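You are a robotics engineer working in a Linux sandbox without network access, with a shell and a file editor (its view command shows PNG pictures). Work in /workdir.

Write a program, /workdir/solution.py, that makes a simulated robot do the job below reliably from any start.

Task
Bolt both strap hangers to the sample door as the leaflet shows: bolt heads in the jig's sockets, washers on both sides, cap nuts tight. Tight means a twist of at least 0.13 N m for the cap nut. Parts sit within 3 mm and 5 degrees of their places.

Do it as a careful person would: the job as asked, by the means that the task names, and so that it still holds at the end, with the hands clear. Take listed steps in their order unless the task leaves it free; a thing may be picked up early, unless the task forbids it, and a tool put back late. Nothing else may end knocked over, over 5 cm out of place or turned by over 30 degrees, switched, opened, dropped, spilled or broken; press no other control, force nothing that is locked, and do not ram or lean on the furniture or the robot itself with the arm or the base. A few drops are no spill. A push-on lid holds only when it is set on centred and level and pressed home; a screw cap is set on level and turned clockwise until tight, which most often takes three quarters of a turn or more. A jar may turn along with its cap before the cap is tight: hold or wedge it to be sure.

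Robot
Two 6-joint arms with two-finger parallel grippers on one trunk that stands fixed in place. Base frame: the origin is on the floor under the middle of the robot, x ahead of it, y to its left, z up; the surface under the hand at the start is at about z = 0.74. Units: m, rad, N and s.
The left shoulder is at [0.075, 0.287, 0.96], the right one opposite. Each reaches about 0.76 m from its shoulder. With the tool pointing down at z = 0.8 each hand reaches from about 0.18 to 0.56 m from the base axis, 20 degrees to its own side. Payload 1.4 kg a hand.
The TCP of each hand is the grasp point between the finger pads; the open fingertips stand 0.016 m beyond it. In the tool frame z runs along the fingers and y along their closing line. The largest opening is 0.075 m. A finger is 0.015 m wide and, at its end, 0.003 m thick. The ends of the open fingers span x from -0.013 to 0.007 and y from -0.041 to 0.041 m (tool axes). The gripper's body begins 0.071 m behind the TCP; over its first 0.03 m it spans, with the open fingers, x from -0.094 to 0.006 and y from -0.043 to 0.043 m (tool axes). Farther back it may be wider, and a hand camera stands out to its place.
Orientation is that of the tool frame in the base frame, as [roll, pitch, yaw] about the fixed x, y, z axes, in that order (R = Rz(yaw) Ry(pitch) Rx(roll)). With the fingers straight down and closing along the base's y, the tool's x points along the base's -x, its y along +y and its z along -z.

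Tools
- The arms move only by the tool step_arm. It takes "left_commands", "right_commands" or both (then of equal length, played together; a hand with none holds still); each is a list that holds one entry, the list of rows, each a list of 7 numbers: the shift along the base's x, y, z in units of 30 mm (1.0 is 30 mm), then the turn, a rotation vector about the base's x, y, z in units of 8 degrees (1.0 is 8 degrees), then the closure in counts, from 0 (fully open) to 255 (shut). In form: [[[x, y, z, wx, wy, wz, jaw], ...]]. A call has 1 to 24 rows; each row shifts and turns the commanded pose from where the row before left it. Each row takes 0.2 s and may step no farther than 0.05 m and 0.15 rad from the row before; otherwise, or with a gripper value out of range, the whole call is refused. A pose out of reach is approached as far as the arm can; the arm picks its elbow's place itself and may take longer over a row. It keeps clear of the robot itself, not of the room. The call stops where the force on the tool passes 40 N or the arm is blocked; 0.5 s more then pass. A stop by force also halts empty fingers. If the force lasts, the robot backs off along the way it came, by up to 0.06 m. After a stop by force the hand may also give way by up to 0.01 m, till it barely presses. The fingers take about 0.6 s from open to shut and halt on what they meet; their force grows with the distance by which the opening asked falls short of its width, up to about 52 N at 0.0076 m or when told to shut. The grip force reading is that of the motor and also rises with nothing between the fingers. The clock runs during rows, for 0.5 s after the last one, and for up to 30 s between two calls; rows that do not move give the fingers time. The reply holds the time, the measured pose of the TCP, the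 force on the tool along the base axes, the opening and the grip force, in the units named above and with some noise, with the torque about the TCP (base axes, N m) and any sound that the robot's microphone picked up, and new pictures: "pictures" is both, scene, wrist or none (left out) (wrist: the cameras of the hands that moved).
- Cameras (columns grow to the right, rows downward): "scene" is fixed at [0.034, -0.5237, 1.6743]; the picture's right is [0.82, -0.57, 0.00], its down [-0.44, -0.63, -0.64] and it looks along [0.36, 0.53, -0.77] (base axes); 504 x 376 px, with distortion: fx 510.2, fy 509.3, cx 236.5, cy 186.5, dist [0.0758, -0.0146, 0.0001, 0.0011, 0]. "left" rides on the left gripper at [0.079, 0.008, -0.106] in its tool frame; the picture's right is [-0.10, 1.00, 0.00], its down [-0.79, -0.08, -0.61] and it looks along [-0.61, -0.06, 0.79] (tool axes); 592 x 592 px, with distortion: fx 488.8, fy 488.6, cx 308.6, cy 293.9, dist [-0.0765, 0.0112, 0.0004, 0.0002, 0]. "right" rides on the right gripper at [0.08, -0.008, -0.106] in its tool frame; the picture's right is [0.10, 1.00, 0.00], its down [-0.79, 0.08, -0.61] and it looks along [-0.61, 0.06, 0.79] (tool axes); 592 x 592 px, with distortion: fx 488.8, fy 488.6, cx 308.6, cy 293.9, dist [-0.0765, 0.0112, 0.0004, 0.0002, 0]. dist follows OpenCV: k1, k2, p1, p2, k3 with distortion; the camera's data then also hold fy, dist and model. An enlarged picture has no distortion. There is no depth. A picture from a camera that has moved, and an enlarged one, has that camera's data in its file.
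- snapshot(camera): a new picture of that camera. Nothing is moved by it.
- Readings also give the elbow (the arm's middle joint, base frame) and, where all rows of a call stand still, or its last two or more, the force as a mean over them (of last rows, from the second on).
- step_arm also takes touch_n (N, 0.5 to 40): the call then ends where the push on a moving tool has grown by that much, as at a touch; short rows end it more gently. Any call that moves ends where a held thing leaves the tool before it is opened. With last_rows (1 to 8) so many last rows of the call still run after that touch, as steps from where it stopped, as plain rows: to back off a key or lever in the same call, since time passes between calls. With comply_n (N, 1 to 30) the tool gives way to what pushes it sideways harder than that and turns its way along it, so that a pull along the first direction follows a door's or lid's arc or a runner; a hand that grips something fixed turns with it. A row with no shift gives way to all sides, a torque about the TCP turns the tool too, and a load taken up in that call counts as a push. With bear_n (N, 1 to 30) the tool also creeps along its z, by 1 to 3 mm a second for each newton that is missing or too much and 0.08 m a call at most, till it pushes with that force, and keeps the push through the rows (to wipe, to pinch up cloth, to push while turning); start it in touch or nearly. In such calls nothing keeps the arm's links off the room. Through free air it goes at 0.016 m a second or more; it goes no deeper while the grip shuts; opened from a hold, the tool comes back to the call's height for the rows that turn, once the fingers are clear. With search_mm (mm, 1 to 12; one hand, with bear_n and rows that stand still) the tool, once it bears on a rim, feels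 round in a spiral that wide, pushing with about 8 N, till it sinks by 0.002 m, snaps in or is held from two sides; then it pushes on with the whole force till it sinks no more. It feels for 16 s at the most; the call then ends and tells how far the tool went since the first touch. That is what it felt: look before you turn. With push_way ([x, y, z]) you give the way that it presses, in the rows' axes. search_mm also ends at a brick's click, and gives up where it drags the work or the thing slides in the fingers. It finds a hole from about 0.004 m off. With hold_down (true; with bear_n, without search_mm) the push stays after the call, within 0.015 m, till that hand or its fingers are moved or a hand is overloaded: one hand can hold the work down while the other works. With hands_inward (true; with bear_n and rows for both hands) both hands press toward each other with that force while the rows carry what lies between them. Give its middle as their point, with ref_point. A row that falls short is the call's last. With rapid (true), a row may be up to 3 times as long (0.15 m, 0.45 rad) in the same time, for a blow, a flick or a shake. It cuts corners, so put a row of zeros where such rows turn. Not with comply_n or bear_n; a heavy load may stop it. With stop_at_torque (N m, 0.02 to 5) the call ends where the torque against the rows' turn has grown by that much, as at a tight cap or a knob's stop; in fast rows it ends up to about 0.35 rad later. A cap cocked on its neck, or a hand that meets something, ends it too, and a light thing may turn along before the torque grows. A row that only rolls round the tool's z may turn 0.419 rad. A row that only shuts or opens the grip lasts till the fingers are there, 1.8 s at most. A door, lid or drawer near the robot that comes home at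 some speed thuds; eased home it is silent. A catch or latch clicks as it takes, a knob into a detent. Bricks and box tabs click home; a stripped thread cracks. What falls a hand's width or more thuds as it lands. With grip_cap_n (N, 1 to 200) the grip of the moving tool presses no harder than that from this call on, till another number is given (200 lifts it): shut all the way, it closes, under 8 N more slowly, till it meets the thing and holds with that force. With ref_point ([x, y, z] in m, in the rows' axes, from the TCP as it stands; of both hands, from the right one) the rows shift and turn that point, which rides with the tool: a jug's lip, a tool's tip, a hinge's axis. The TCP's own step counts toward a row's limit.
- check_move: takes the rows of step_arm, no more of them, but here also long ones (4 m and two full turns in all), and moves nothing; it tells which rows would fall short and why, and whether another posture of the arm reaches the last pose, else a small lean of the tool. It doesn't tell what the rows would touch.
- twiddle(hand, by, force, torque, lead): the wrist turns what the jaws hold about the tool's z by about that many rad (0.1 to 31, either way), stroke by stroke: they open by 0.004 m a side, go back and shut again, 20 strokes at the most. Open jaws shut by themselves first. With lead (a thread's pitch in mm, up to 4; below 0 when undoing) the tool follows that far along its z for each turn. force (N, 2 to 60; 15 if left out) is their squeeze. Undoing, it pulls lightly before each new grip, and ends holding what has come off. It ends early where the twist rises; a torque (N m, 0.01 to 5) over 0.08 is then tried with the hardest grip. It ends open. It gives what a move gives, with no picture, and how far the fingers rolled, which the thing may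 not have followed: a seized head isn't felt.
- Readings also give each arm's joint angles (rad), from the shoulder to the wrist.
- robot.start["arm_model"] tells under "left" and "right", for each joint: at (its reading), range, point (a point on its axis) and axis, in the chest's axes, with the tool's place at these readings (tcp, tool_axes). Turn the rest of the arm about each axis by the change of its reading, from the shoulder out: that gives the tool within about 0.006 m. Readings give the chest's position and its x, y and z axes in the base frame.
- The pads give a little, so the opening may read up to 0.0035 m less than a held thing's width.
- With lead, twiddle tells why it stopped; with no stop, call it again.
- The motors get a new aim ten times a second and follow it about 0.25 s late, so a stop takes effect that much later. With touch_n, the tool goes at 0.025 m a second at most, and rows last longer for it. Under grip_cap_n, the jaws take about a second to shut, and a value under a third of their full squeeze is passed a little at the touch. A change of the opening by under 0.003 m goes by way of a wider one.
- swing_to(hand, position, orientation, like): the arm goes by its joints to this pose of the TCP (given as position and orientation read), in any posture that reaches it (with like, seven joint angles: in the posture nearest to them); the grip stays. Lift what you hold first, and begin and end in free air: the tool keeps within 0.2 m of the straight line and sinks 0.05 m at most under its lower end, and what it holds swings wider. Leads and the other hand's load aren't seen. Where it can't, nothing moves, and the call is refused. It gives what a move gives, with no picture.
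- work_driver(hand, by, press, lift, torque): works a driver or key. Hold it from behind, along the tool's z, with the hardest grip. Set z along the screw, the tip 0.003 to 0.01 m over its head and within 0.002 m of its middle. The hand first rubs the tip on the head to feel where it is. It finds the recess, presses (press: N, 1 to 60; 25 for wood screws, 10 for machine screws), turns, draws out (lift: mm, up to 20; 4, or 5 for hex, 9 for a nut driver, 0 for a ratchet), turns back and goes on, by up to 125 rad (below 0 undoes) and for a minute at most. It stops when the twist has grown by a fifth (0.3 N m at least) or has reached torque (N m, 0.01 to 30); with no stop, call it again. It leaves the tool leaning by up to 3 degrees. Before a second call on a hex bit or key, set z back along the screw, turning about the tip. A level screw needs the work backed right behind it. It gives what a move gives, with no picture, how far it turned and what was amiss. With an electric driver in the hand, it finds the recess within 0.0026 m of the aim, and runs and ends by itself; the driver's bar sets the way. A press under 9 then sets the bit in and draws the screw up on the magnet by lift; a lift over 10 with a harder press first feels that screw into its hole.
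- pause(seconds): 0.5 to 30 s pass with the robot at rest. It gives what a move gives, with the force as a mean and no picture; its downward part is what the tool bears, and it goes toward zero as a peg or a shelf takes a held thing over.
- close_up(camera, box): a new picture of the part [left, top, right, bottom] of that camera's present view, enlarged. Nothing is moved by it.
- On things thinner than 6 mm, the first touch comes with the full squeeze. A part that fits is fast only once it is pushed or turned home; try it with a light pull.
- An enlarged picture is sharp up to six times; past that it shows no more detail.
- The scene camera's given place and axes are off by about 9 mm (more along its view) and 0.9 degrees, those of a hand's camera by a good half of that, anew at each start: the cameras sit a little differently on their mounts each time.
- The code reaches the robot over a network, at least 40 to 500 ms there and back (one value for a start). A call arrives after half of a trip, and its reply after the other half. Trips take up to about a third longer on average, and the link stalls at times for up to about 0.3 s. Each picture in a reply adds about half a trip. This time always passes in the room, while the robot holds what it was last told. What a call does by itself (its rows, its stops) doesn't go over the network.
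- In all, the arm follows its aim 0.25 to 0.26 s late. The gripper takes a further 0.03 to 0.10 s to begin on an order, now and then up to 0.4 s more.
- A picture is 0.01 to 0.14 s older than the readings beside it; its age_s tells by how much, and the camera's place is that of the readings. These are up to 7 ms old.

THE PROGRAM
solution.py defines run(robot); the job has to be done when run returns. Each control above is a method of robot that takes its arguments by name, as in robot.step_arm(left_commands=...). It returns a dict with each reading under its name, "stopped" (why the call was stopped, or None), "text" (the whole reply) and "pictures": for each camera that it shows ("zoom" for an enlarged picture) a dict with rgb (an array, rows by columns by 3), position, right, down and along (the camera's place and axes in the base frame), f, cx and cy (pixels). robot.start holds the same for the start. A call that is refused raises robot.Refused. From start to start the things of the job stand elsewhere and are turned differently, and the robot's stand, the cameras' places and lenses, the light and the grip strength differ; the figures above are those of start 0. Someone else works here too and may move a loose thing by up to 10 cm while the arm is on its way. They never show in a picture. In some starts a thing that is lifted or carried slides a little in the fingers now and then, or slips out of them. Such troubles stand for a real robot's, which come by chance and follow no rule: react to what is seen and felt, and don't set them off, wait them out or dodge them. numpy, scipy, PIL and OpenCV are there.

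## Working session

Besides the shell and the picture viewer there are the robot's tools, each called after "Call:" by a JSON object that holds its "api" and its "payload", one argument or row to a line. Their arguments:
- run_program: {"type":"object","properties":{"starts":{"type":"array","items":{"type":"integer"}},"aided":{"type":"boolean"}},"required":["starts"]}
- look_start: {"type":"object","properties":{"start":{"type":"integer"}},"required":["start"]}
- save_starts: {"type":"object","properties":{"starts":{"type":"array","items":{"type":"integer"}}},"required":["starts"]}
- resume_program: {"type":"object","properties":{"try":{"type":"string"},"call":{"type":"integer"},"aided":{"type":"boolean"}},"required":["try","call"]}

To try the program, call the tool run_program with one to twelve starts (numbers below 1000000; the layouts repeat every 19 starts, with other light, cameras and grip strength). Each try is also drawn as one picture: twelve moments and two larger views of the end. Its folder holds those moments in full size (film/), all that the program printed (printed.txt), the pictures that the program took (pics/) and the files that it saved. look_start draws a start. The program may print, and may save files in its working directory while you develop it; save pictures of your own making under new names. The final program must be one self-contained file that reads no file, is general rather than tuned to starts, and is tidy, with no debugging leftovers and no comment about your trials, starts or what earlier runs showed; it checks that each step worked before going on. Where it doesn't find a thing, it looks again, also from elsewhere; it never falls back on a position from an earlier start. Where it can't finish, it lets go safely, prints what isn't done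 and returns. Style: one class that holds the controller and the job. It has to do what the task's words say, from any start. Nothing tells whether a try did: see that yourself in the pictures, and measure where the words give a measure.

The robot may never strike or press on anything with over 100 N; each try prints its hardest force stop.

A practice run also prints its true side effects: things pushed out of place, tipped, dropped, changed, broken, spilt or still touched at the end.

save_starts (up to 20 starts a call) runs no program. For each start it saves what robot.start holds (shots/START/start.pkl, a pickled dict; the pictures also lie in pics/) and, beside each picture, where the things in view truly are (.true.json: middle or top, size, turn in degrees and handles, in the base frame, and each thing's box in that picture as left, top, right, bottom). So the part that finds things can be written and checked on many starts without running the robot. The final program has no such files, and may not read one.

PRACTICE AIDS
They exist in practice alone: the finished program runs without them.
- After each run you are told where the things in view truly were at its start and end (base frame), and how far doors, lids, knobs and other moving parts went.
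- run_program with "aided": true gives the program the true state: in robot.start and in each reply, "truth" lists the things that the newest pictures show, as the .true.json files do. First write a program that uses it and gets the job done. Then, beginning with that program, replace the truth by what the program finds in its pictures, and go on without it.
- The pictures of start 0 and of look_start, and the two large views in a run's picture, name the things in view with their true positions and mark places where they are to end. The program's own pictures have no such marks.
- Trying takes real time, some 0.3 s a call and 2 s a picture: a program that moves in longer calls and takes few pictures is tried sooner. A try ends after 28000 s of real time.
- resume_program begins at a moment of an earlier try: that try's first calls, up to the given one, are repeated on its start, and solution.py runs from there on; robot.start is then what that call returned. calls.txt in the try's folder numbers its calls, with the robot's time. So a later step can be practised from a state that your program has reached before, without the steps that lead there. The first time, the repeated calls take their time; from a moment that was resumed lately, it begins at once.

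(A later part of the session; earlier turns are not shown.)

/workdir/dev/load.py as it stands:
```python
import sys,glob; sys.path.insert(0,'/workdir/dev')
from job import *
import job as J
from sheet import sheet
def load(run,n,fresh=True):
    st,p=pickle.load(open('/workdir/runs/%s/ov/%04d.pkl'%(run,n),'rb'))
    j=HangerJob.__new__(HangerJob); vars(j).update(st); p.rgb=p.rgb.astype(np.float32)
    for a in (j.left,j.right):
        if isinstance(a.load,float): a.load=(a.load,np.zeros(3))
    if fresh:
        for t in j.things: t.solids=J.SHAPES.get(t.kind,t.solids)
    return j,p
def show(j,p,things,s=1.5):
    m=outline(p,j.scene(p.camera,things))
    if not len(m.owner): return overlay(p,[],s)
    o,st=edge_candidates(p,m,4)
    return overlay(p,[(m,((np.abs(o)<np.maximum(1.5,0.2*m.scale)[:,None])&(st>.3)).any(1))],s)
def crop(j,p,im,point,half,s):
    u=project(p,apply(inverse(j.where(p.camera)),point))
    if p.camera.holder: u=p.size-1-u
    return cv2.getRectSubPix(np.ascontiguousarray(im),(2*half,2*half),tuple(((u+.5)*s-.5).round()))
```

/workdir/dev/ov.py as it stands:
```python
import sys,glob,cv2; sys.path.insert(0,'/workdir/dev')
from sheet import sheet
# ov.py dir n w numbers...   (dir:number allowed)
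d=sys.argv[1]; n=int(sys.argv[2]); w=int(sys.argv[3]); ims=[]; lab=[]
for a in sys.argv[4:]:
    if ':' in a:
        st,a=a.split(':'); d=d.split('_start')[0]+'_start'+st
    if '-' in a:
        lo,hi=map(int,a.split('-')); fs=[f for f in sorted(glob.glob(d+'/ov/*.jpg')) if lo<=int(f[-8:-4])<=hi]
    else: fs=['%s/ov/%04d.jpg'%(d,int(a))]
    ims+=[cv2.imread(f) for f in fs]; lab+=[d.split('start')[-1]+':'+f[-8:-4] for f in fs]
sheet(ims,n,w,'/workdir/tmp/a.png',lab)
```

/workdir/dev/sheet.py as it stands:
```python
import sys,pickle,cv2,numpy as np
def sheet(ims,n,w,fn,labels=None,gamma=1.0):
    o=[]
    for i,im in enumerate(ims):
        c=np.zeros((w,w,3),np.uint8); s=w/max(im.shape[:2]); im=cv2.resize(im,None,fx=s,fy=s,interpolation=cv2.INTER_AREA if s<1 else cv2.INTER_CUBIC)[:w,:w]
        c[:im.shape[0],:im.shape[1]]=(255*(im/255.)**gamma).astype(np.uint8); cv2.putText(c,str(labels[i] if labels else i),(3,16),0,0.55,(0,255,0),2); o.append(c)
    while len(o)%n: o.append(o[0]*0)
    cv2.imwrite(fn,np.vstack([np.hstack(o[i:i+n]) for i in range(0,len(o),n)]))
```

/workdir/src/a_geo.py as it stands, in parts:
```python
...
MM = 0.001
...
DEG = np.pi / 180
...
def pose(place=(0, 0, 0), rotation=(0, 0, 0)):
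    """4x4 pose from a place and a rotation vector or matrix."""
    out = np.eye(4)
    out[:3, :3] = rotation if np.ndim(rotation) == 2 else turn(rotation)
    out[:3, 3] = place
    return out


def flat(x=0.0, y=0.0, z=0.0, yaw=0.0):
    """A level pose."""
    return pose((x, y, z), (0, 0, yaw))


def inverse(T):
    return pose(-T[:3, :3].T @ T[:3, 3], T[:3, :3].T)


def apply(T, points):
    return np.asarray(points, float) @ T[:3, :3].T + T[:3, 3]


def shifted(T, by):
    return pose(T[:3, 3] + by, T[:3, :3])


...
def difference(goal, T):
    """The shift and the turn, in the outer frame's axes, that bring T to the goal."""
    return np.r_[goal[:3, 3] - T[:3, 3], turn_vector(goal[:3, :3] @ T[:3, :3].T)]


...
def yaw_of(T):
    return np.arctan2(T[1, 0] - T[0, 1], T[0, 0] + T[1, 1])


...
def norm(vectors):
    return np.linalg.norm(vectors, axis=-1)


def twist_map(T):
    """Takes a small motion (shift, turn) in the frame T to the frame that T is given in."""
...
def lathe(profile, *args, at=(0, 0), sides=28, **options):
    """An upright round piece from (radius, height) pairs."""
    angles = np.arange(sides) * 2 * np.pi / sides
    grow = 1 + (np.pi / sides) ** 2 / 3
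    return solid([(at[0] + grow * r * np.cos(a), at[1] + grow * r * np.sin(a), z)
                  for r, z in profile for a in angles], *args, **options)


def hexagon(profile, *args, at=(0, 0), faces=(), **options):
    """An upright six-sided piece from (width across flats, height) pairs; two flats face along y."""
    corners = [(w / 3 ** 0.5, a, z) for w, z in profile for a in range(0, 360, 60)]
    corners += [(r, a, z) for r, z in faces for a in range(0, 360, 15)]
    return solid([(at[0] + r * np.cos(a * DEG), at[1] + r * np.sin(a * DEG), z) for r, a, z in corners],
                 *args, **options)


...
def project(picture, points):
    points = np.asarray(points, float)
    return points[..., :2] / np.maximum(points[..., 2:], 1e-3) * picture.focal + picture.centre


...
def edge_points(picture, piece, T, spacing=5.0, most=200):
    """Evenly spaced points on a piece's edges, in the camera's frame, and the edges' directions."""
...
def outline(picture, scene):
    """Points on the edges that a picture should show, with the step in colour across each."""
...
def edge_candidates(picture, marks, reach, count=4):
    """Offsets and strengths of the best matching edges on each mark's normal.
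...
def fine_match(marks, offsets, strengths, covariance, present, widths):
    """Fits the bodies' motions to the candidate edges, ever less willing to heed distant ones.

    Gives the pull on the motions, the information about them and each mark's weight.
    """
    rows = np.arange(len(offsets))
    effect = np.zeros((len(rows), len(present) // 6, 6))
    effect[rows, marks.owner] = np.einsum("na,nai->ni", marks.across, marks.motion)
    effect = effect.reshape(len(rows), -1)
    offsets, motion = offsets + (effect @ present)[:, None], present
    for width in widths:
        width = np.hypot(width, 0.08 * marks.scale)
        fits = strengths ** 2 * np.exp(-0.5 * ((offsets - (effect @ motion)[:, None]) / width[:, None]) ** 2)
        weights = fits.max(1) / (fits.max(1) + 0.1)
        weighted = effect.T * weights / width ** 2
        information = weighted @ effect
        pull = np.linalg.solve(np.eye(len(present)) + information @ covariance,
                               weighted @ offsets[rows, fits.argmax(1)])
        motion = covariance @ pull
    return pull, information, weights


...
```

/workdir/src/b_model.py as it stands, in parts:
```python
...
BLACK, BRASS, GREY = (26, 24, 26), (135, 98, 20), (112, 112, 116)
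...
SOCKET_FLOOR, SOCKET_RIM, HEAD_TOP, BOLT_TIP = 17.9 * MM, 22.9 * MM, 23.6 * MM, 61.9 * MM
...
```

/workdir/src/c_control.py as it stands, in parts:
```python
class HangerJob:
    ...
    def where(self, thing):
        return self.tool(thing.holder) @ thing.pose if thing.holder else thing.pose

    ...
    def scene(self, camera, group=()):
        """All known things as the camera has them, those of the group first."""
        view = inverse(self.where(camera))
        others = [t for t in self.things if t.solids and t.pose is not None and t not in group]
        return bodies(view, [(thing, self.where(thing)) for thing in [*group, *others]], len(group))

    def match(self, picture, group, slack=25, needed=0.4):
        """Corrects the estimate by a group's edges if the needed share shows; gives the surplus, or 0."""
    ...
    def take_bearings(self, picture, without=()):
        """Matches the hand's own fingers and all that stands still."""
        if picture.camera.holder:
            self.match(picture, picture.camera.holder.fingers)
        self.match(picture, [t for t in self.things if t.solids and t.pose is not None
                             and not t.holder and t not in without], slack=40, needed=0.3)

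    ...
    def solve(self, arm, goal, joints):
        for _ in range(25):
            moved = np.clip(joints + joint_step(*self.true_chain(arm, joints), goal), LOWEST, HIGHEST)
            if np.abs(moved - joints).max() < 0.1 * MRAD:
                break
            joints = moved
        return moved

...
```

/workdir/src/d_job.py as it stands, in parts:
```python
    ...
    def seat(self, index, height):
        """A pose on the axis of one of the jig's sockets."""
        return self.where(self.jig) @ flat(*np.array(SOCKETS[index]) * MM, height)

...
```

```bash
cd /workdir && grep -A400 "CHECKPOINT door" runs/015_start1/log.txt | grep -v pulse | cut -c1-170 | sed -n 2,135p; python dev/ov.py runs/015_start1 3 620 296 297 334 424 465 467
```

```text
335 501s   pic 335 scene f1209 table:0.67 door:0.56[-0.1,-0.1,-0.3]
336 507s   move right 16 miss mrad [ 6.64  1.36 -0.4  -1.21  2.09  7.32] mm [ 0.74  1.34 -0.23]
338 514s   move left 27 miss mrad [ 0.64 -7.96 -1.36 -0.38  0.35  7.62] mm [1.48 0.92 4.53]
339 514s   pic 339 left f489 finger:0.78 table:0.77 hanger:0.74[,0.4,0.3,-0.4]
340 516s   move left 4 miss mrad [ 0.62  0.94 -2.38 -1.15 -1.13  0.8 ] mm [0.58 0.75 0.38]
341 516s  trim 0 [-0.5 -2.  -0.2 -0.1 -0.  -0.2] -> [-0.5 -2.  -0.2 -0.1 -0.  -0.2]
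341 516s   pic 341 left f489 finger:0.62 table:0.75 hanger:0.76[,0.2,0.9,-0.,]
342 519s   move left 7 miss mrad [ 3.46 -4.34 -1.51  7.19 -3.88  2.67] mm [0.47 2.94 1.39]
343 519s  trim 0 [-0.8 -2.6 -1.2 -0.2 -0.2 -0.5] -> [-0.8 -2.6 -1.2 -0.2 -0.2 -0.5]
343 519s   pic 343 left f489 finger:0.85 table:0.75 hanger:0.78[,0.1,0.3,-0.6]
344 522s   set_jaws [  1.   -2.9  -3.4 -26.9   5.4   0.3] gap 5.1 grip 12.4
345 522s   pic 345 left f489 finger:0.81 table:0.81
346 524s   move left 7 miss mrad [ 0.81  3.95 -6.19 13.46 -1.03  0.31] mm [ 0.05  0.69 -2.84]
347 524s   pic 347 left f489 finger:0.75 table:0.79
348 529s   move left 15 miss mrad [  5.66  -0.49   2.06 -12.44   5.81  -2.76] mm [-0.03  1.93  2.37]
349 529s   pic 349 left f489 finger:0.84 table:0.75
350 531s   move left 6 miss mrad [  3.59   5.32  -4.8  -19.81  -0.99   0.36] mm [2.19 2.55 2.32]
351 531s   pic 351 left f489 finger:0.85 table:0.87
352 534s   set_jaws [ 0.8  1.3  0.2 31.4 -1.2  2.1] gap 14.3 grip 1.6
353 535s   move left 4 miss mrad [ 2.18 -9.21  1.68 -3.77 -3.54  0.23] mm [1.68 2.04 4.29]
354 535s   pic 354 left f489 
355 538s   move left 10 miss mrad [ 5.56  1.95 -3.77  8.3   5.34  9.76] mm [-0.45  1.79 -1.58]
357 545s   move left 27 miss mrad [ -0.15   3.13 -13.68   9.37  -4.89  -1.28] mm [0.58 0.78 1.9 ]
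358 545s LAID [ 2.69 -5.49  0.7   0.07  1.55  6.49]
358 545s PICK left hanger [542.52 283.86 748.86] [81, 18]
358 545s   pic 358 left f489 finger:0.84 table:0.83 hanger:0.56[-6.,,2.6,2.3] hanger:0.34(no) hanger:0.56[15.3,-0.5,-1.1] hanger:0.26(no)
359 548s   move left 6 miss mrad [  0.58   0.7  -11.13  15.07   2.3    2.8 ] mm [-0.61 -0.11  2.38]
360 548s   pic 360 left f489 finger:0.79 table:0.68 hanger:0.43[-0.7,0.3,2.2]
361 550s   move left 5 miss mrad [ 0.49 -1.95  3.5   6.89 -1.9   1.63] mm [-2.57  0.47 -0.02]
362 550s   pic 362 left f489 finger:0.64 table:0.81 hanger:0.36(no)
364 554s  trim 2 [ 2.6  0.3 -0.6 -0.1 -0.5  0.2] -> [ 1.5 -0.1  1.6 -0.  -0.3 -0.1]
365 554s   pic 365 left f489 finger:0.63 table:0.80 hanger:0.35(no)
366 555s  trim 1 [ 1.8 -0.2  1.7 -0.  -0.4 -0.1] -> [ 1.4 -0.2  1.3 -0.1 -0.4 -0.1]
367 555s   pic 367 left f489 finger:0.62 table:0.79 hanger:0.36(no)
369 558s  trim 2 [ 1.9 -0.1  1.4 -0.1 -0.5 -0.1] -> [ 1.2 -0.3  1.3 -0.  -0.3 -0.1]
370 560s   lower [-0.4 14.2 -2.2  4.4 -0.1  1.2] gap 48.6 grip 0.1
370 560s  lower 5.7 got 6.1
370 560s  trim 0 [ 1.  -0.3  0.4 -0.  -0.4 -0.1] -> [ 1.  -0.3  0.4 -0.  -0.4 -0.1]
371 562s   set_jaws [ 0.3 -0.3 -0.3 -1.1  0.8 -0.8] gap 31.9 grip 51.2
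372 562s   pic 372 left f489 finger:0.39(no) table:0.74 hanger:0.28(no)
373 565s   move left 7 miss mrad [-0.38  2.86  1.1  -2.32 -0.94  0.62] mm [-0.26 -0.03 -1.6 ]
373 565s  in hand [48.91  0.15  7.04] tilt 9.0
375 574s   move left 38 miss mrad [  4.36 -10.6   13.39  -5.35  12.57   2.89] mm [-1.88  1.3   0.96]
376 574s   pic 376 left f489 finger:0.52 table:0.71 hanger:0.37(no) hanger:0.54[,1.8,14.2,-13.6]
386 591s  trim 10 [  3.2  -0.2 -23.3   7.7  -8.    0.5] -> [-15.1 -12.6  -0.6   0.5   0.2  -1.5]
387 593s   lower [ 0.2 17.8 -0.5  0.6  0.5 -0.3] gap 31.9 grip 51.1
388 595s   lower [ 0.6  2.8 -0.  -1.2  0.3  0.5] gap 31.9 grip 50.4
389 596s   lower [-0.   2.2 -4.   3.5  0.5 -0.6] gap 31.9 grip 51.0
389 596s  lower 12.6 got 7.1
390 596s   pic 390 left f489 finger:0.76 table:0.65 hanger:0.50[-0.2,0.1,0.5]
391 598s   set_jaws [-0.2  0.4  0.5 -1.8  1.5  0.3] gap 31.9 grip 51.2
392 601s   set_jaws [ 0.3 -0.4 -0.4  0.9  0.6  0.1] gap 45.9 grip 0.1
393 603s   move left 5 miss mrad [ 0.84 -2.83 -0.22  0.25 -0.31  5.72] mm [0.38 0.01 1.04]
394 603s RESULT hanger True [ 5.11  3.27  0.56  0.17 -0.08  1.67]
394 603s PICK right hanger [307.57   7.1  748.75] [57, 48]
394 603s   pic 394 left f489 finger:0.81 table:0.65 hanger:0.68[-2.1,2.6,5.7]
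396 610s   move left 25 miss mrad [ 6.07 -3.85 -0.39  3.7   1.8   4.06] mm [-1.07  1.01  1.  ]
397 614s   move right 19 miss mrad [0.85 4.77 0.48 3.15 1.23 8.94] mm [-1.4  -0.83 -2.63]
398 614s   pic 398 right f489 finger:0.89 table:0.66 hanger:0.72[0.3,0.1,0.8]
399 617s   move right 4 miss mrad [-1.93  0.58 -5.59 12.42 -2.43 -0.26] mm [ 0.25 -0.43 -0.57]
400 617s  trim 0 [-0.5 -0.  -0.6  0.1 -0.2  0.1] -> [-0.5 -0.  -0.6  0.1 -0.2  0.1]
400 617s   pic 400 right f489 finger:0.87 table:0.77 hanger:0.73[,0.4,0.2,-0.2]
401 620s   lower [-0.2 17.8 -0.7  2.7 -0.4  0.1] gap 48.6 grip 0.0
401 620s  lower 7.6 got 7.6
401 620s  trim 0 [-0.5  0.1 -0.   0.2 -0.3  0.1] -> [-0.5  0.1 -0.   0.2 -0.3  0.1]
402 622s   set_jaws [ 0.   0.2  0.1  0.5  0.1 -0. ] gap 31.6 grip 50.1
403 622s   pic 403 right f489 finger:0.89 table:0.78 hanger:0.75[,0.2,0.4,-0.7]
404 625s   move right 7 miss mrad [-0.39  1.08 -4.4  10.23  3.22 -2.71] mm [ 0.41 -0.81 -0.67]
404 625s  in hand [ 39.55   0.07 -13.23] tilt 8.7
406 633s   move right 33 miss mrad [  2.97   9.45 -18.22   4.1    7.22  -0.09] mm [1.86 1.74 0.78]
407 633s   pic 407 right f489 finger:0.85 table:0.88 hanger:0.71[0.,0.6,0.1]
408 637s   move left 16 miss mrad [ 2.11 -5.75  5.54 -0.75  2.69 -1.52] mm [-0.86  0.73  1.04]
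409 637s   pic 409 left f985 finger:0.74 table:0.74 hanger:0.72[-0.5,0.5,0.2]
410 640s   move right 4 miss mrad [ 2.89  3.01 -0.78  9.44  0.31 -1.06] mm [-2.67  0.38 -2.47]
411 640s   pic 411 right f489 finger:0.79 table:0.90 hanger:0.67[0.1,0.2,0.,]
412 640s   pic 412 left f989 finger:0.76 table:0.71 hanger:0.72[-0.1,0.1,0.3]
417 647s  trim 5 [ 2.7 -0.2  0.4  0.3 -0.6 -0.2] -> [-0.3 -0.2 -1.   0.2 -0.4 -0. ]
418 647s   pic 418 right f489 finger:0.84 table:0.90 hanger:0.67[0.1,0.1,0.,]
419 647s   pic 419 left f990 finger:0.77 table:0.71 hanger:0.70[-0.1,-0.1,0.2]
420 650s  trim 1 [ 0.5 -1.3 -1.1  0.2 -0.5 -0.2] -> [-0.1 -0.4 -1.3  0.4 -0.3  0.1]
421 650s   pic 421 right f489 finger:0.82 table:0.90 hanger:0.67[0.,0.1,0.,]
422 650s  trim 0 [-0.  -0.3 -1.5  0.4 -0.3  0. ] -> [-0.  -0.3 -1.5  0.4 -0.3  0. ]
422 650s   pic 422 left f990 finger:0.77 table:0.72 hanger:0.72[-0.1,-0.1,0.3]
423 652s   lower [ 0.7 21.1 -0.8 -1.4  0.3 -0.7] gap 31.6 grip 50.1
423 652s  lower 12.0 got 11.8
424 652s sunk [-0.6  -0.72 -4.04 -0.56  0.82 -0.22]
424 652s   pic 424 right f489 finger:0.79 table:0.87 hanger:0.70[,0.,,0.4,-0.2]
425 654s  trim 1 [ 0.6  0.7  0.   0.6 -0.8  0.2] -> [ 0.2  0.5 -0.4  0.5 -0.7  0.2]
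426 656s   lower [  1.   18.1 -12.   -6.2  -0.3  -0.7] gap 31.6 grip 50.1
427 658s   lower [-1.2  4.7 -3.5  0.4 -0.3  0.8] gap 31.6 grip 49.9
427 658s  lower 7.9 got 7.3
428 658s   pic 428 right f489 finger:0.70 table:0.82 hanger:0.64[,0.1,0.,-0.,]
429 658s   pic 429 left f990 finger:0.71 table:0.73 hanger:0.57[-0.1,-0.2,0.1]
430 660s  trim 1 [-1.5 -0.6  0.   0.6 -0.8  0.2] -> [-0.5 -0.1 -0.4  0.7 -1.1  0.2]
431 662s   lower [ 1.9  6.6 -8.4 -0.2  0.5 -0.5] gap 31.6 grip 49.9
432 664s   lower [ 0.6  0.6 -1.7  2.1  1.8  0.6] gap 31.6 grip 49.6
433 665s   lower [  0.2   6.7 -13.9  11.5   0.5  -1.2] gap 31.6 grip 50.0
433 665s  lower 10.2 got 1.0
434 665s   pic 434 left f990 finger:0.71 table:0.74 hanger:0.56[-0.,-0.1,-0.4]
435 668s   set_jaws [ 0.1  1.3 -0.2  4.9 -4.3 -1.1] gap 31.6 grip 49.9
436 670s   set_jaws [ 0.3  0.4 -7.3  0.8  2.5  0.7] gap 45.9 grip 0.0
437 672s   move right 5 miss mrad [ -0.56   8.43 -18.82   7.69  -1.04  -0.19] mm [1.75 0.79 0.86]
438 672s RESULT hanger True [ 0.55  0.83  0.6   0.06 -0.25  0.07]
438 672s   pic 438 right f489 finger:0.72 table:0.88 hanger:0.71[0.8,0.9,0.4]
439 672s   pic 439 left f990 finger:0.65 table:0.76 hanger:0.69[-0.4,-0.,-0.2]
440 678s   move right 20 miss mrad [ 4.52 -1.17 -0.89  2.99  3.9   5.68] mm [-0.34  0.71  0.62]
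442 686s   move left 32 miss mrad [ 0.05  1.63  5.26 -7.52  1.36  3.65] mm [-1.12 -0.46 -1.61]
443 686s   pic 443 left f489 finger:0.79 table:0.00(no) hanger:0.81[-0.4,-0.4,-0.4]
444 688s   move left 4 miss mrad [ 2.81 -1.12  7.04 10.43 -2.11  0.37] mm [-2.51  1.54 -4.17]
445 688s   pic 445 left f489 finger:0.64 table:0.00(no) hanger:0.75[-0.1,1.,,0.3]
447 691s  trim 2 [ 2.5 -2.7  4.4  0.2 -1.1 -0.3] -> [ 1.2 -2.3  1.4  0.1 -0.3 -0.3]
448 693s   move left 7 miss mrad [ -1.53 -15.58  12.64   6.18  -8.06  -1.33] mm [0.13 0.14 3.82]
449 693s   pic 449 left f489 finger:0.68 table:0.00(no) hanger:0.81[,0.2,1.,-0.1]
450 696s  trim 1 [-0.5 -0.2 -3.7 -0.  -0.2 -0.6] -> [ 0.2 -0.9 -1.3 -0.3 -0.9 -0.7]
451 698s   set_jaws [  1.   -4.2   3.6 -39.5   3.1  -2. ] gap 4.9 grip 51.5
452 698s   pic 452 left f489 finger:0.82 table:0.00(no)
453 700s   move left 7 miss mrad [-1.18  1.59  5.07  2.59 -0.74 -0.52] mm [-1.3  -1.07 -3.74]
454 700s   pic 454 left f489 finger:0.76 table:0.00(no)
455 706s   move left 19 miss mrad [ -1.28   1.03   2.58 -13.27  -3.25  -6.31] mm [ 0.44 -0.15  1.49]
456 706s   pic 456 left f489 finger:0.83 table:0.00(no)
457 708s   move left 5 miss mrad [  1.     0.66   4.73 -19.74   4.65  -2.25] mm [-0.29 -0.26  2.54]
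458 708s   pic 458 left f489 finger:0.86 table:0.00(no)
459 710s   set_jaws [ 1.4  1.6  0.1 26.9 -0.6 -1.8] gap 14.3 grip 1.8
460 711s   move left 4 miss mrad [ 0.93 -3.9   0.1  -9.45 -0.78  4.87] mm [1.46 1.08 3.22]
461 711s   pic 461 left f489 
462 714s   move left 10 miss mrad [-0.91 -0.23 -2.6   9.3  -4.04  1.69] mm [ 0.32  0.27 -1.24]
464 721s   move left 26 miss mrad [ 0.11 -6.57  5.47 -0.95 -2.83 -2.35] mm [-0.45  0.47  1.65]
465 721s LAID [ 4.13 -2.7   0.85 -0.24 -0.46  7.07]
465 721s PICK left hanger [543.96 286.66 749.02] [82, 39]
465 721s   pic 465 left f489 finger:0.85 table:0.00(no) hanger:0.59[-5.7,4.2,3.2] hanger:0.33(no) hanger:0.58[11.5,-0.7,-1.7] hanger:0.26(no)
466 725s   move left 9 miss mrad [ 1.68 -0.48  3.1  -3.88  3.73  3.69] mm [-0.21  0.25 -0.77]
467 725s FAILED Traceback (most recent call last):
  File "solution.py", line 1473, in run
    space['scenario'](job, start)
```

View /workdir/tmp/a.png

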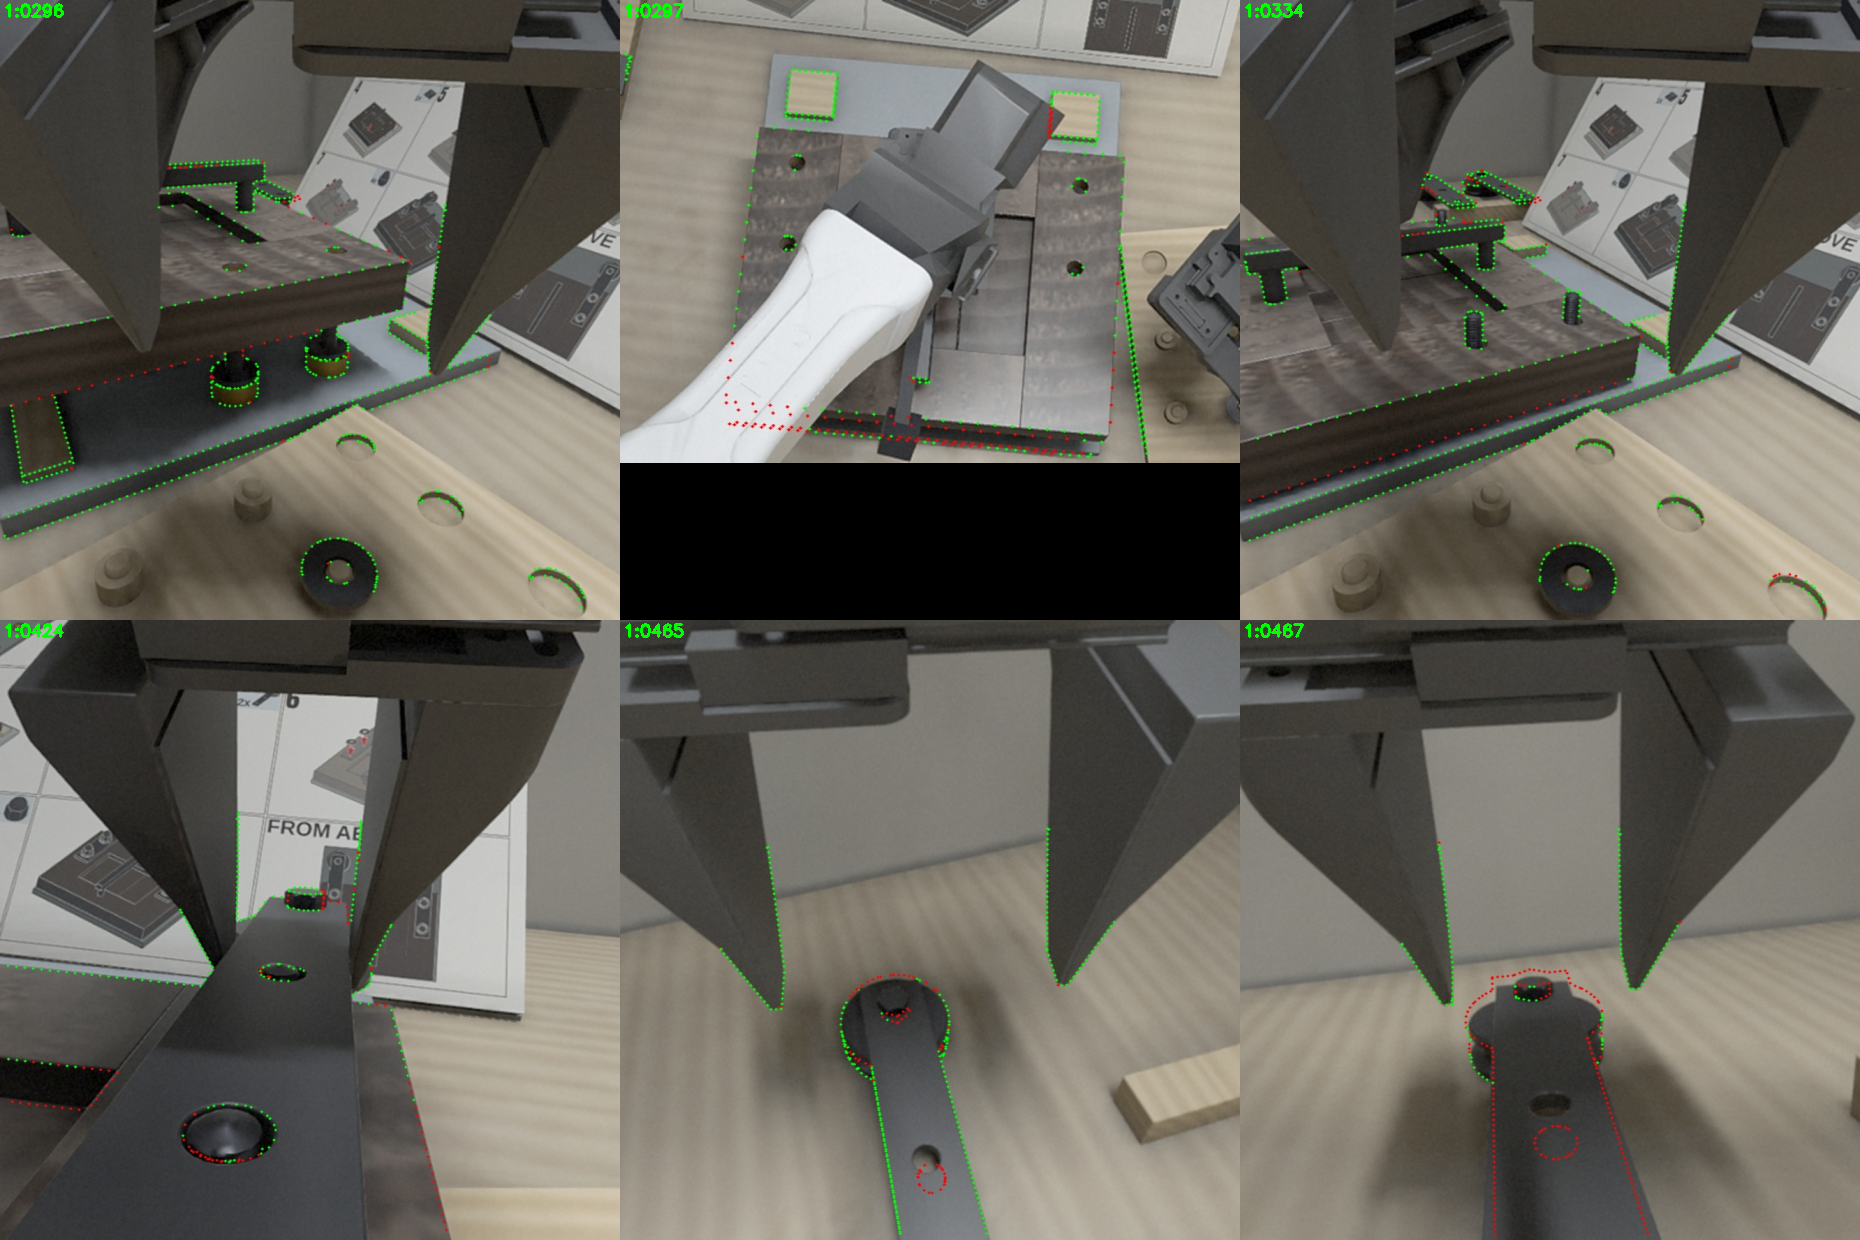

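```bash
cd /workdir && cat > dev/t6.py <<'P'
from load import *
def nut(P):
    af,h,c,c2,r,top,z0=P
    dome=[(r,h)]+[(r*np.cos(a), z0+(top-z0)*np.sin(a)) for a in np.arange(0,90,16)*DEG]
    return [hexagon([(af, c), (af, h-c2)], BLACK, faces=[(af/2-.05, 0), (af/2-.05, h)]), lathe(dome, BLACK, sides=20)]
data=[]
j,p=load('015_start2',49); j.take_bearings(p,[j.nuts[3]]); C0=inverse(j.where(p.camera))@j.where(j.nuts[3]); print(C0[:3,3])
for n in (46,54,58,69,143,151,234,225):
    j,p=load('015_start2',n); b=j.nuts[3]; j.bolts[1].pose=j.seat(1,SOCKET_FLOOR)
    j.take_bearings(p,[b]); j.match(p,[b]); V=inverse(j.where(p.camera))
    C=V@j.where(b)
    if n in (54,58,69): C[:3,3]*=C0[2,3]/C[2,3]; C[:3,:3]=C0[:3,:3]
    if n>100: C=V@flat(*j.seat(1,0)[:2,3],j.where(b)[2,3]-.0005,yaw_of(j.where(b)))
    b.holder=j.right
    data.append([j,p,b,C])
def res(d,P):
    j,p,b,C=d; b.solids=nut(P); b.pose=p.camera.pose@C
    m=outline(p,j.scene(p.camera,[b])); o,st=edge_candidates(p,m,8)
    k=(st**2*np.exp(-o**2/S)).argmax(1); n=np.arange(len(o)); o,st=o[n,k],st[n,k]
    w=st**2*np.exp(-o**2/S)
    Jm=np.einsum('na,nai->ni',m.across,m.motion)
    return m,o,w,np.c_[Jm[:,:2]*MM,(Jm@twist_map(C))[:,5]*DEG]
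P=np.array([17.5,11.6,.3,.8,8.2,20.4,12.3])
for it in range(8):
    A=[];Y=[]; S=50 if it<2 else 8
    for q,d in enumerate(data):
        m,o,w,Jm=res(d,P); j,p,b,C=d
        cols=[]
        for k in range(len(P)):
            P2=P.copy(); P2[k]+=.05; sol=nut(P2)
            pts=[edge_points(p,s,C,.5,4000) for s in sol]; px=project(p,np.concatenate([a for a,_ in pts])); al=np.concatenate([a for _,a in pts])
            dd=px[None]-m.pixels[:,None]; near=(norm(dd)+3*np.abs(m.across@al.T)).argmin(1)
            cols.append(np.clip((dd[np.arange(len(o)),near]*m.across).sum(1)/.05,-1.5*m.scale,1.5*m.scale))
        row=np.zeros((len(o),len(P)+3*len(data))); row[:,:len(P)]=np.array(cols).T; row[:,len(P)+3*q:len(P)+3*q+3]=Jm
        A.append(row*np.sqrt(w)[:,None]); Y.append(o*np.sqrt(w))
    A=np.concatenate(A);Y=np.concatenate(Y); pr=np.r_[[60]*7,np.ones(3*len(data))*1]
    z=np.linalg.solve(A.T@A+np.diag(pr),A.T@Y); P+=z[:len(P)]; P[2]=max(P[2],.06)
    for q,d in enumerate(data):
        v=z[len(P)+3*q:][:3]; d[3]=shifted(d[3],np.r_[v[:2]*MM,0])@flat(yaw=v[2]*DEG)
    print(P,np.sqrt((Y**2).mean()))
ims=[]
for j,p,b,C in data:
    print(difference(j.where(b),j.seat(1,SOCKET_FLOOR))[:3]/MM); ims.append(crop(j,p,show(j,p,[b],2.6),apply(j.where(b),(0,0,.009)),240,2.6))
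sheet(ims,4,480,'/workdir/tmp/a.png',['']*8)
P
python dev/t6.py
```

```text
[-0.   -0.02  0.14]
[17.49 11.89  0.75  0.83  8.14 20.27 12.37] 1.5219120602798124
[17.49 12.03  0.89  0.92  8.14 20.31 12.39] 0.5635077938536264
[17.49 12.12  0.93  0.94  8.12 20.32 12.44] 0.4668574643018138
[17.49 12.17  0.94  0.98  8.11 20.31 12.51] 0.45601566442752317
[17.48 12.22  0.94  0.99  8.08 20.32 12.56] 0.4446701625637138
[17.48 12.25  0.95  1.02  8.09 20.31 12.58] 0.4332246131525221
[17.47 12.29  0.95  1.06  8.08 20.32 12.63] 0.4480831418336633
[17.47 12.31  0.95  1.08  8.05 20.32 12.66] 0.43597328822972037
[-206.25 -104.59   -6.02]
[-0.58 -0.79 46.8 ]
[ 0.6   0.04 47.18]
[-0.01  0.33 47.12]
[-0.03 -0.17 42.9 ]
[-0.06 -0.3  42.46]
[ 0.16 -0.13 39.9 ]
[ 0.15 -0.16 40.22]
```

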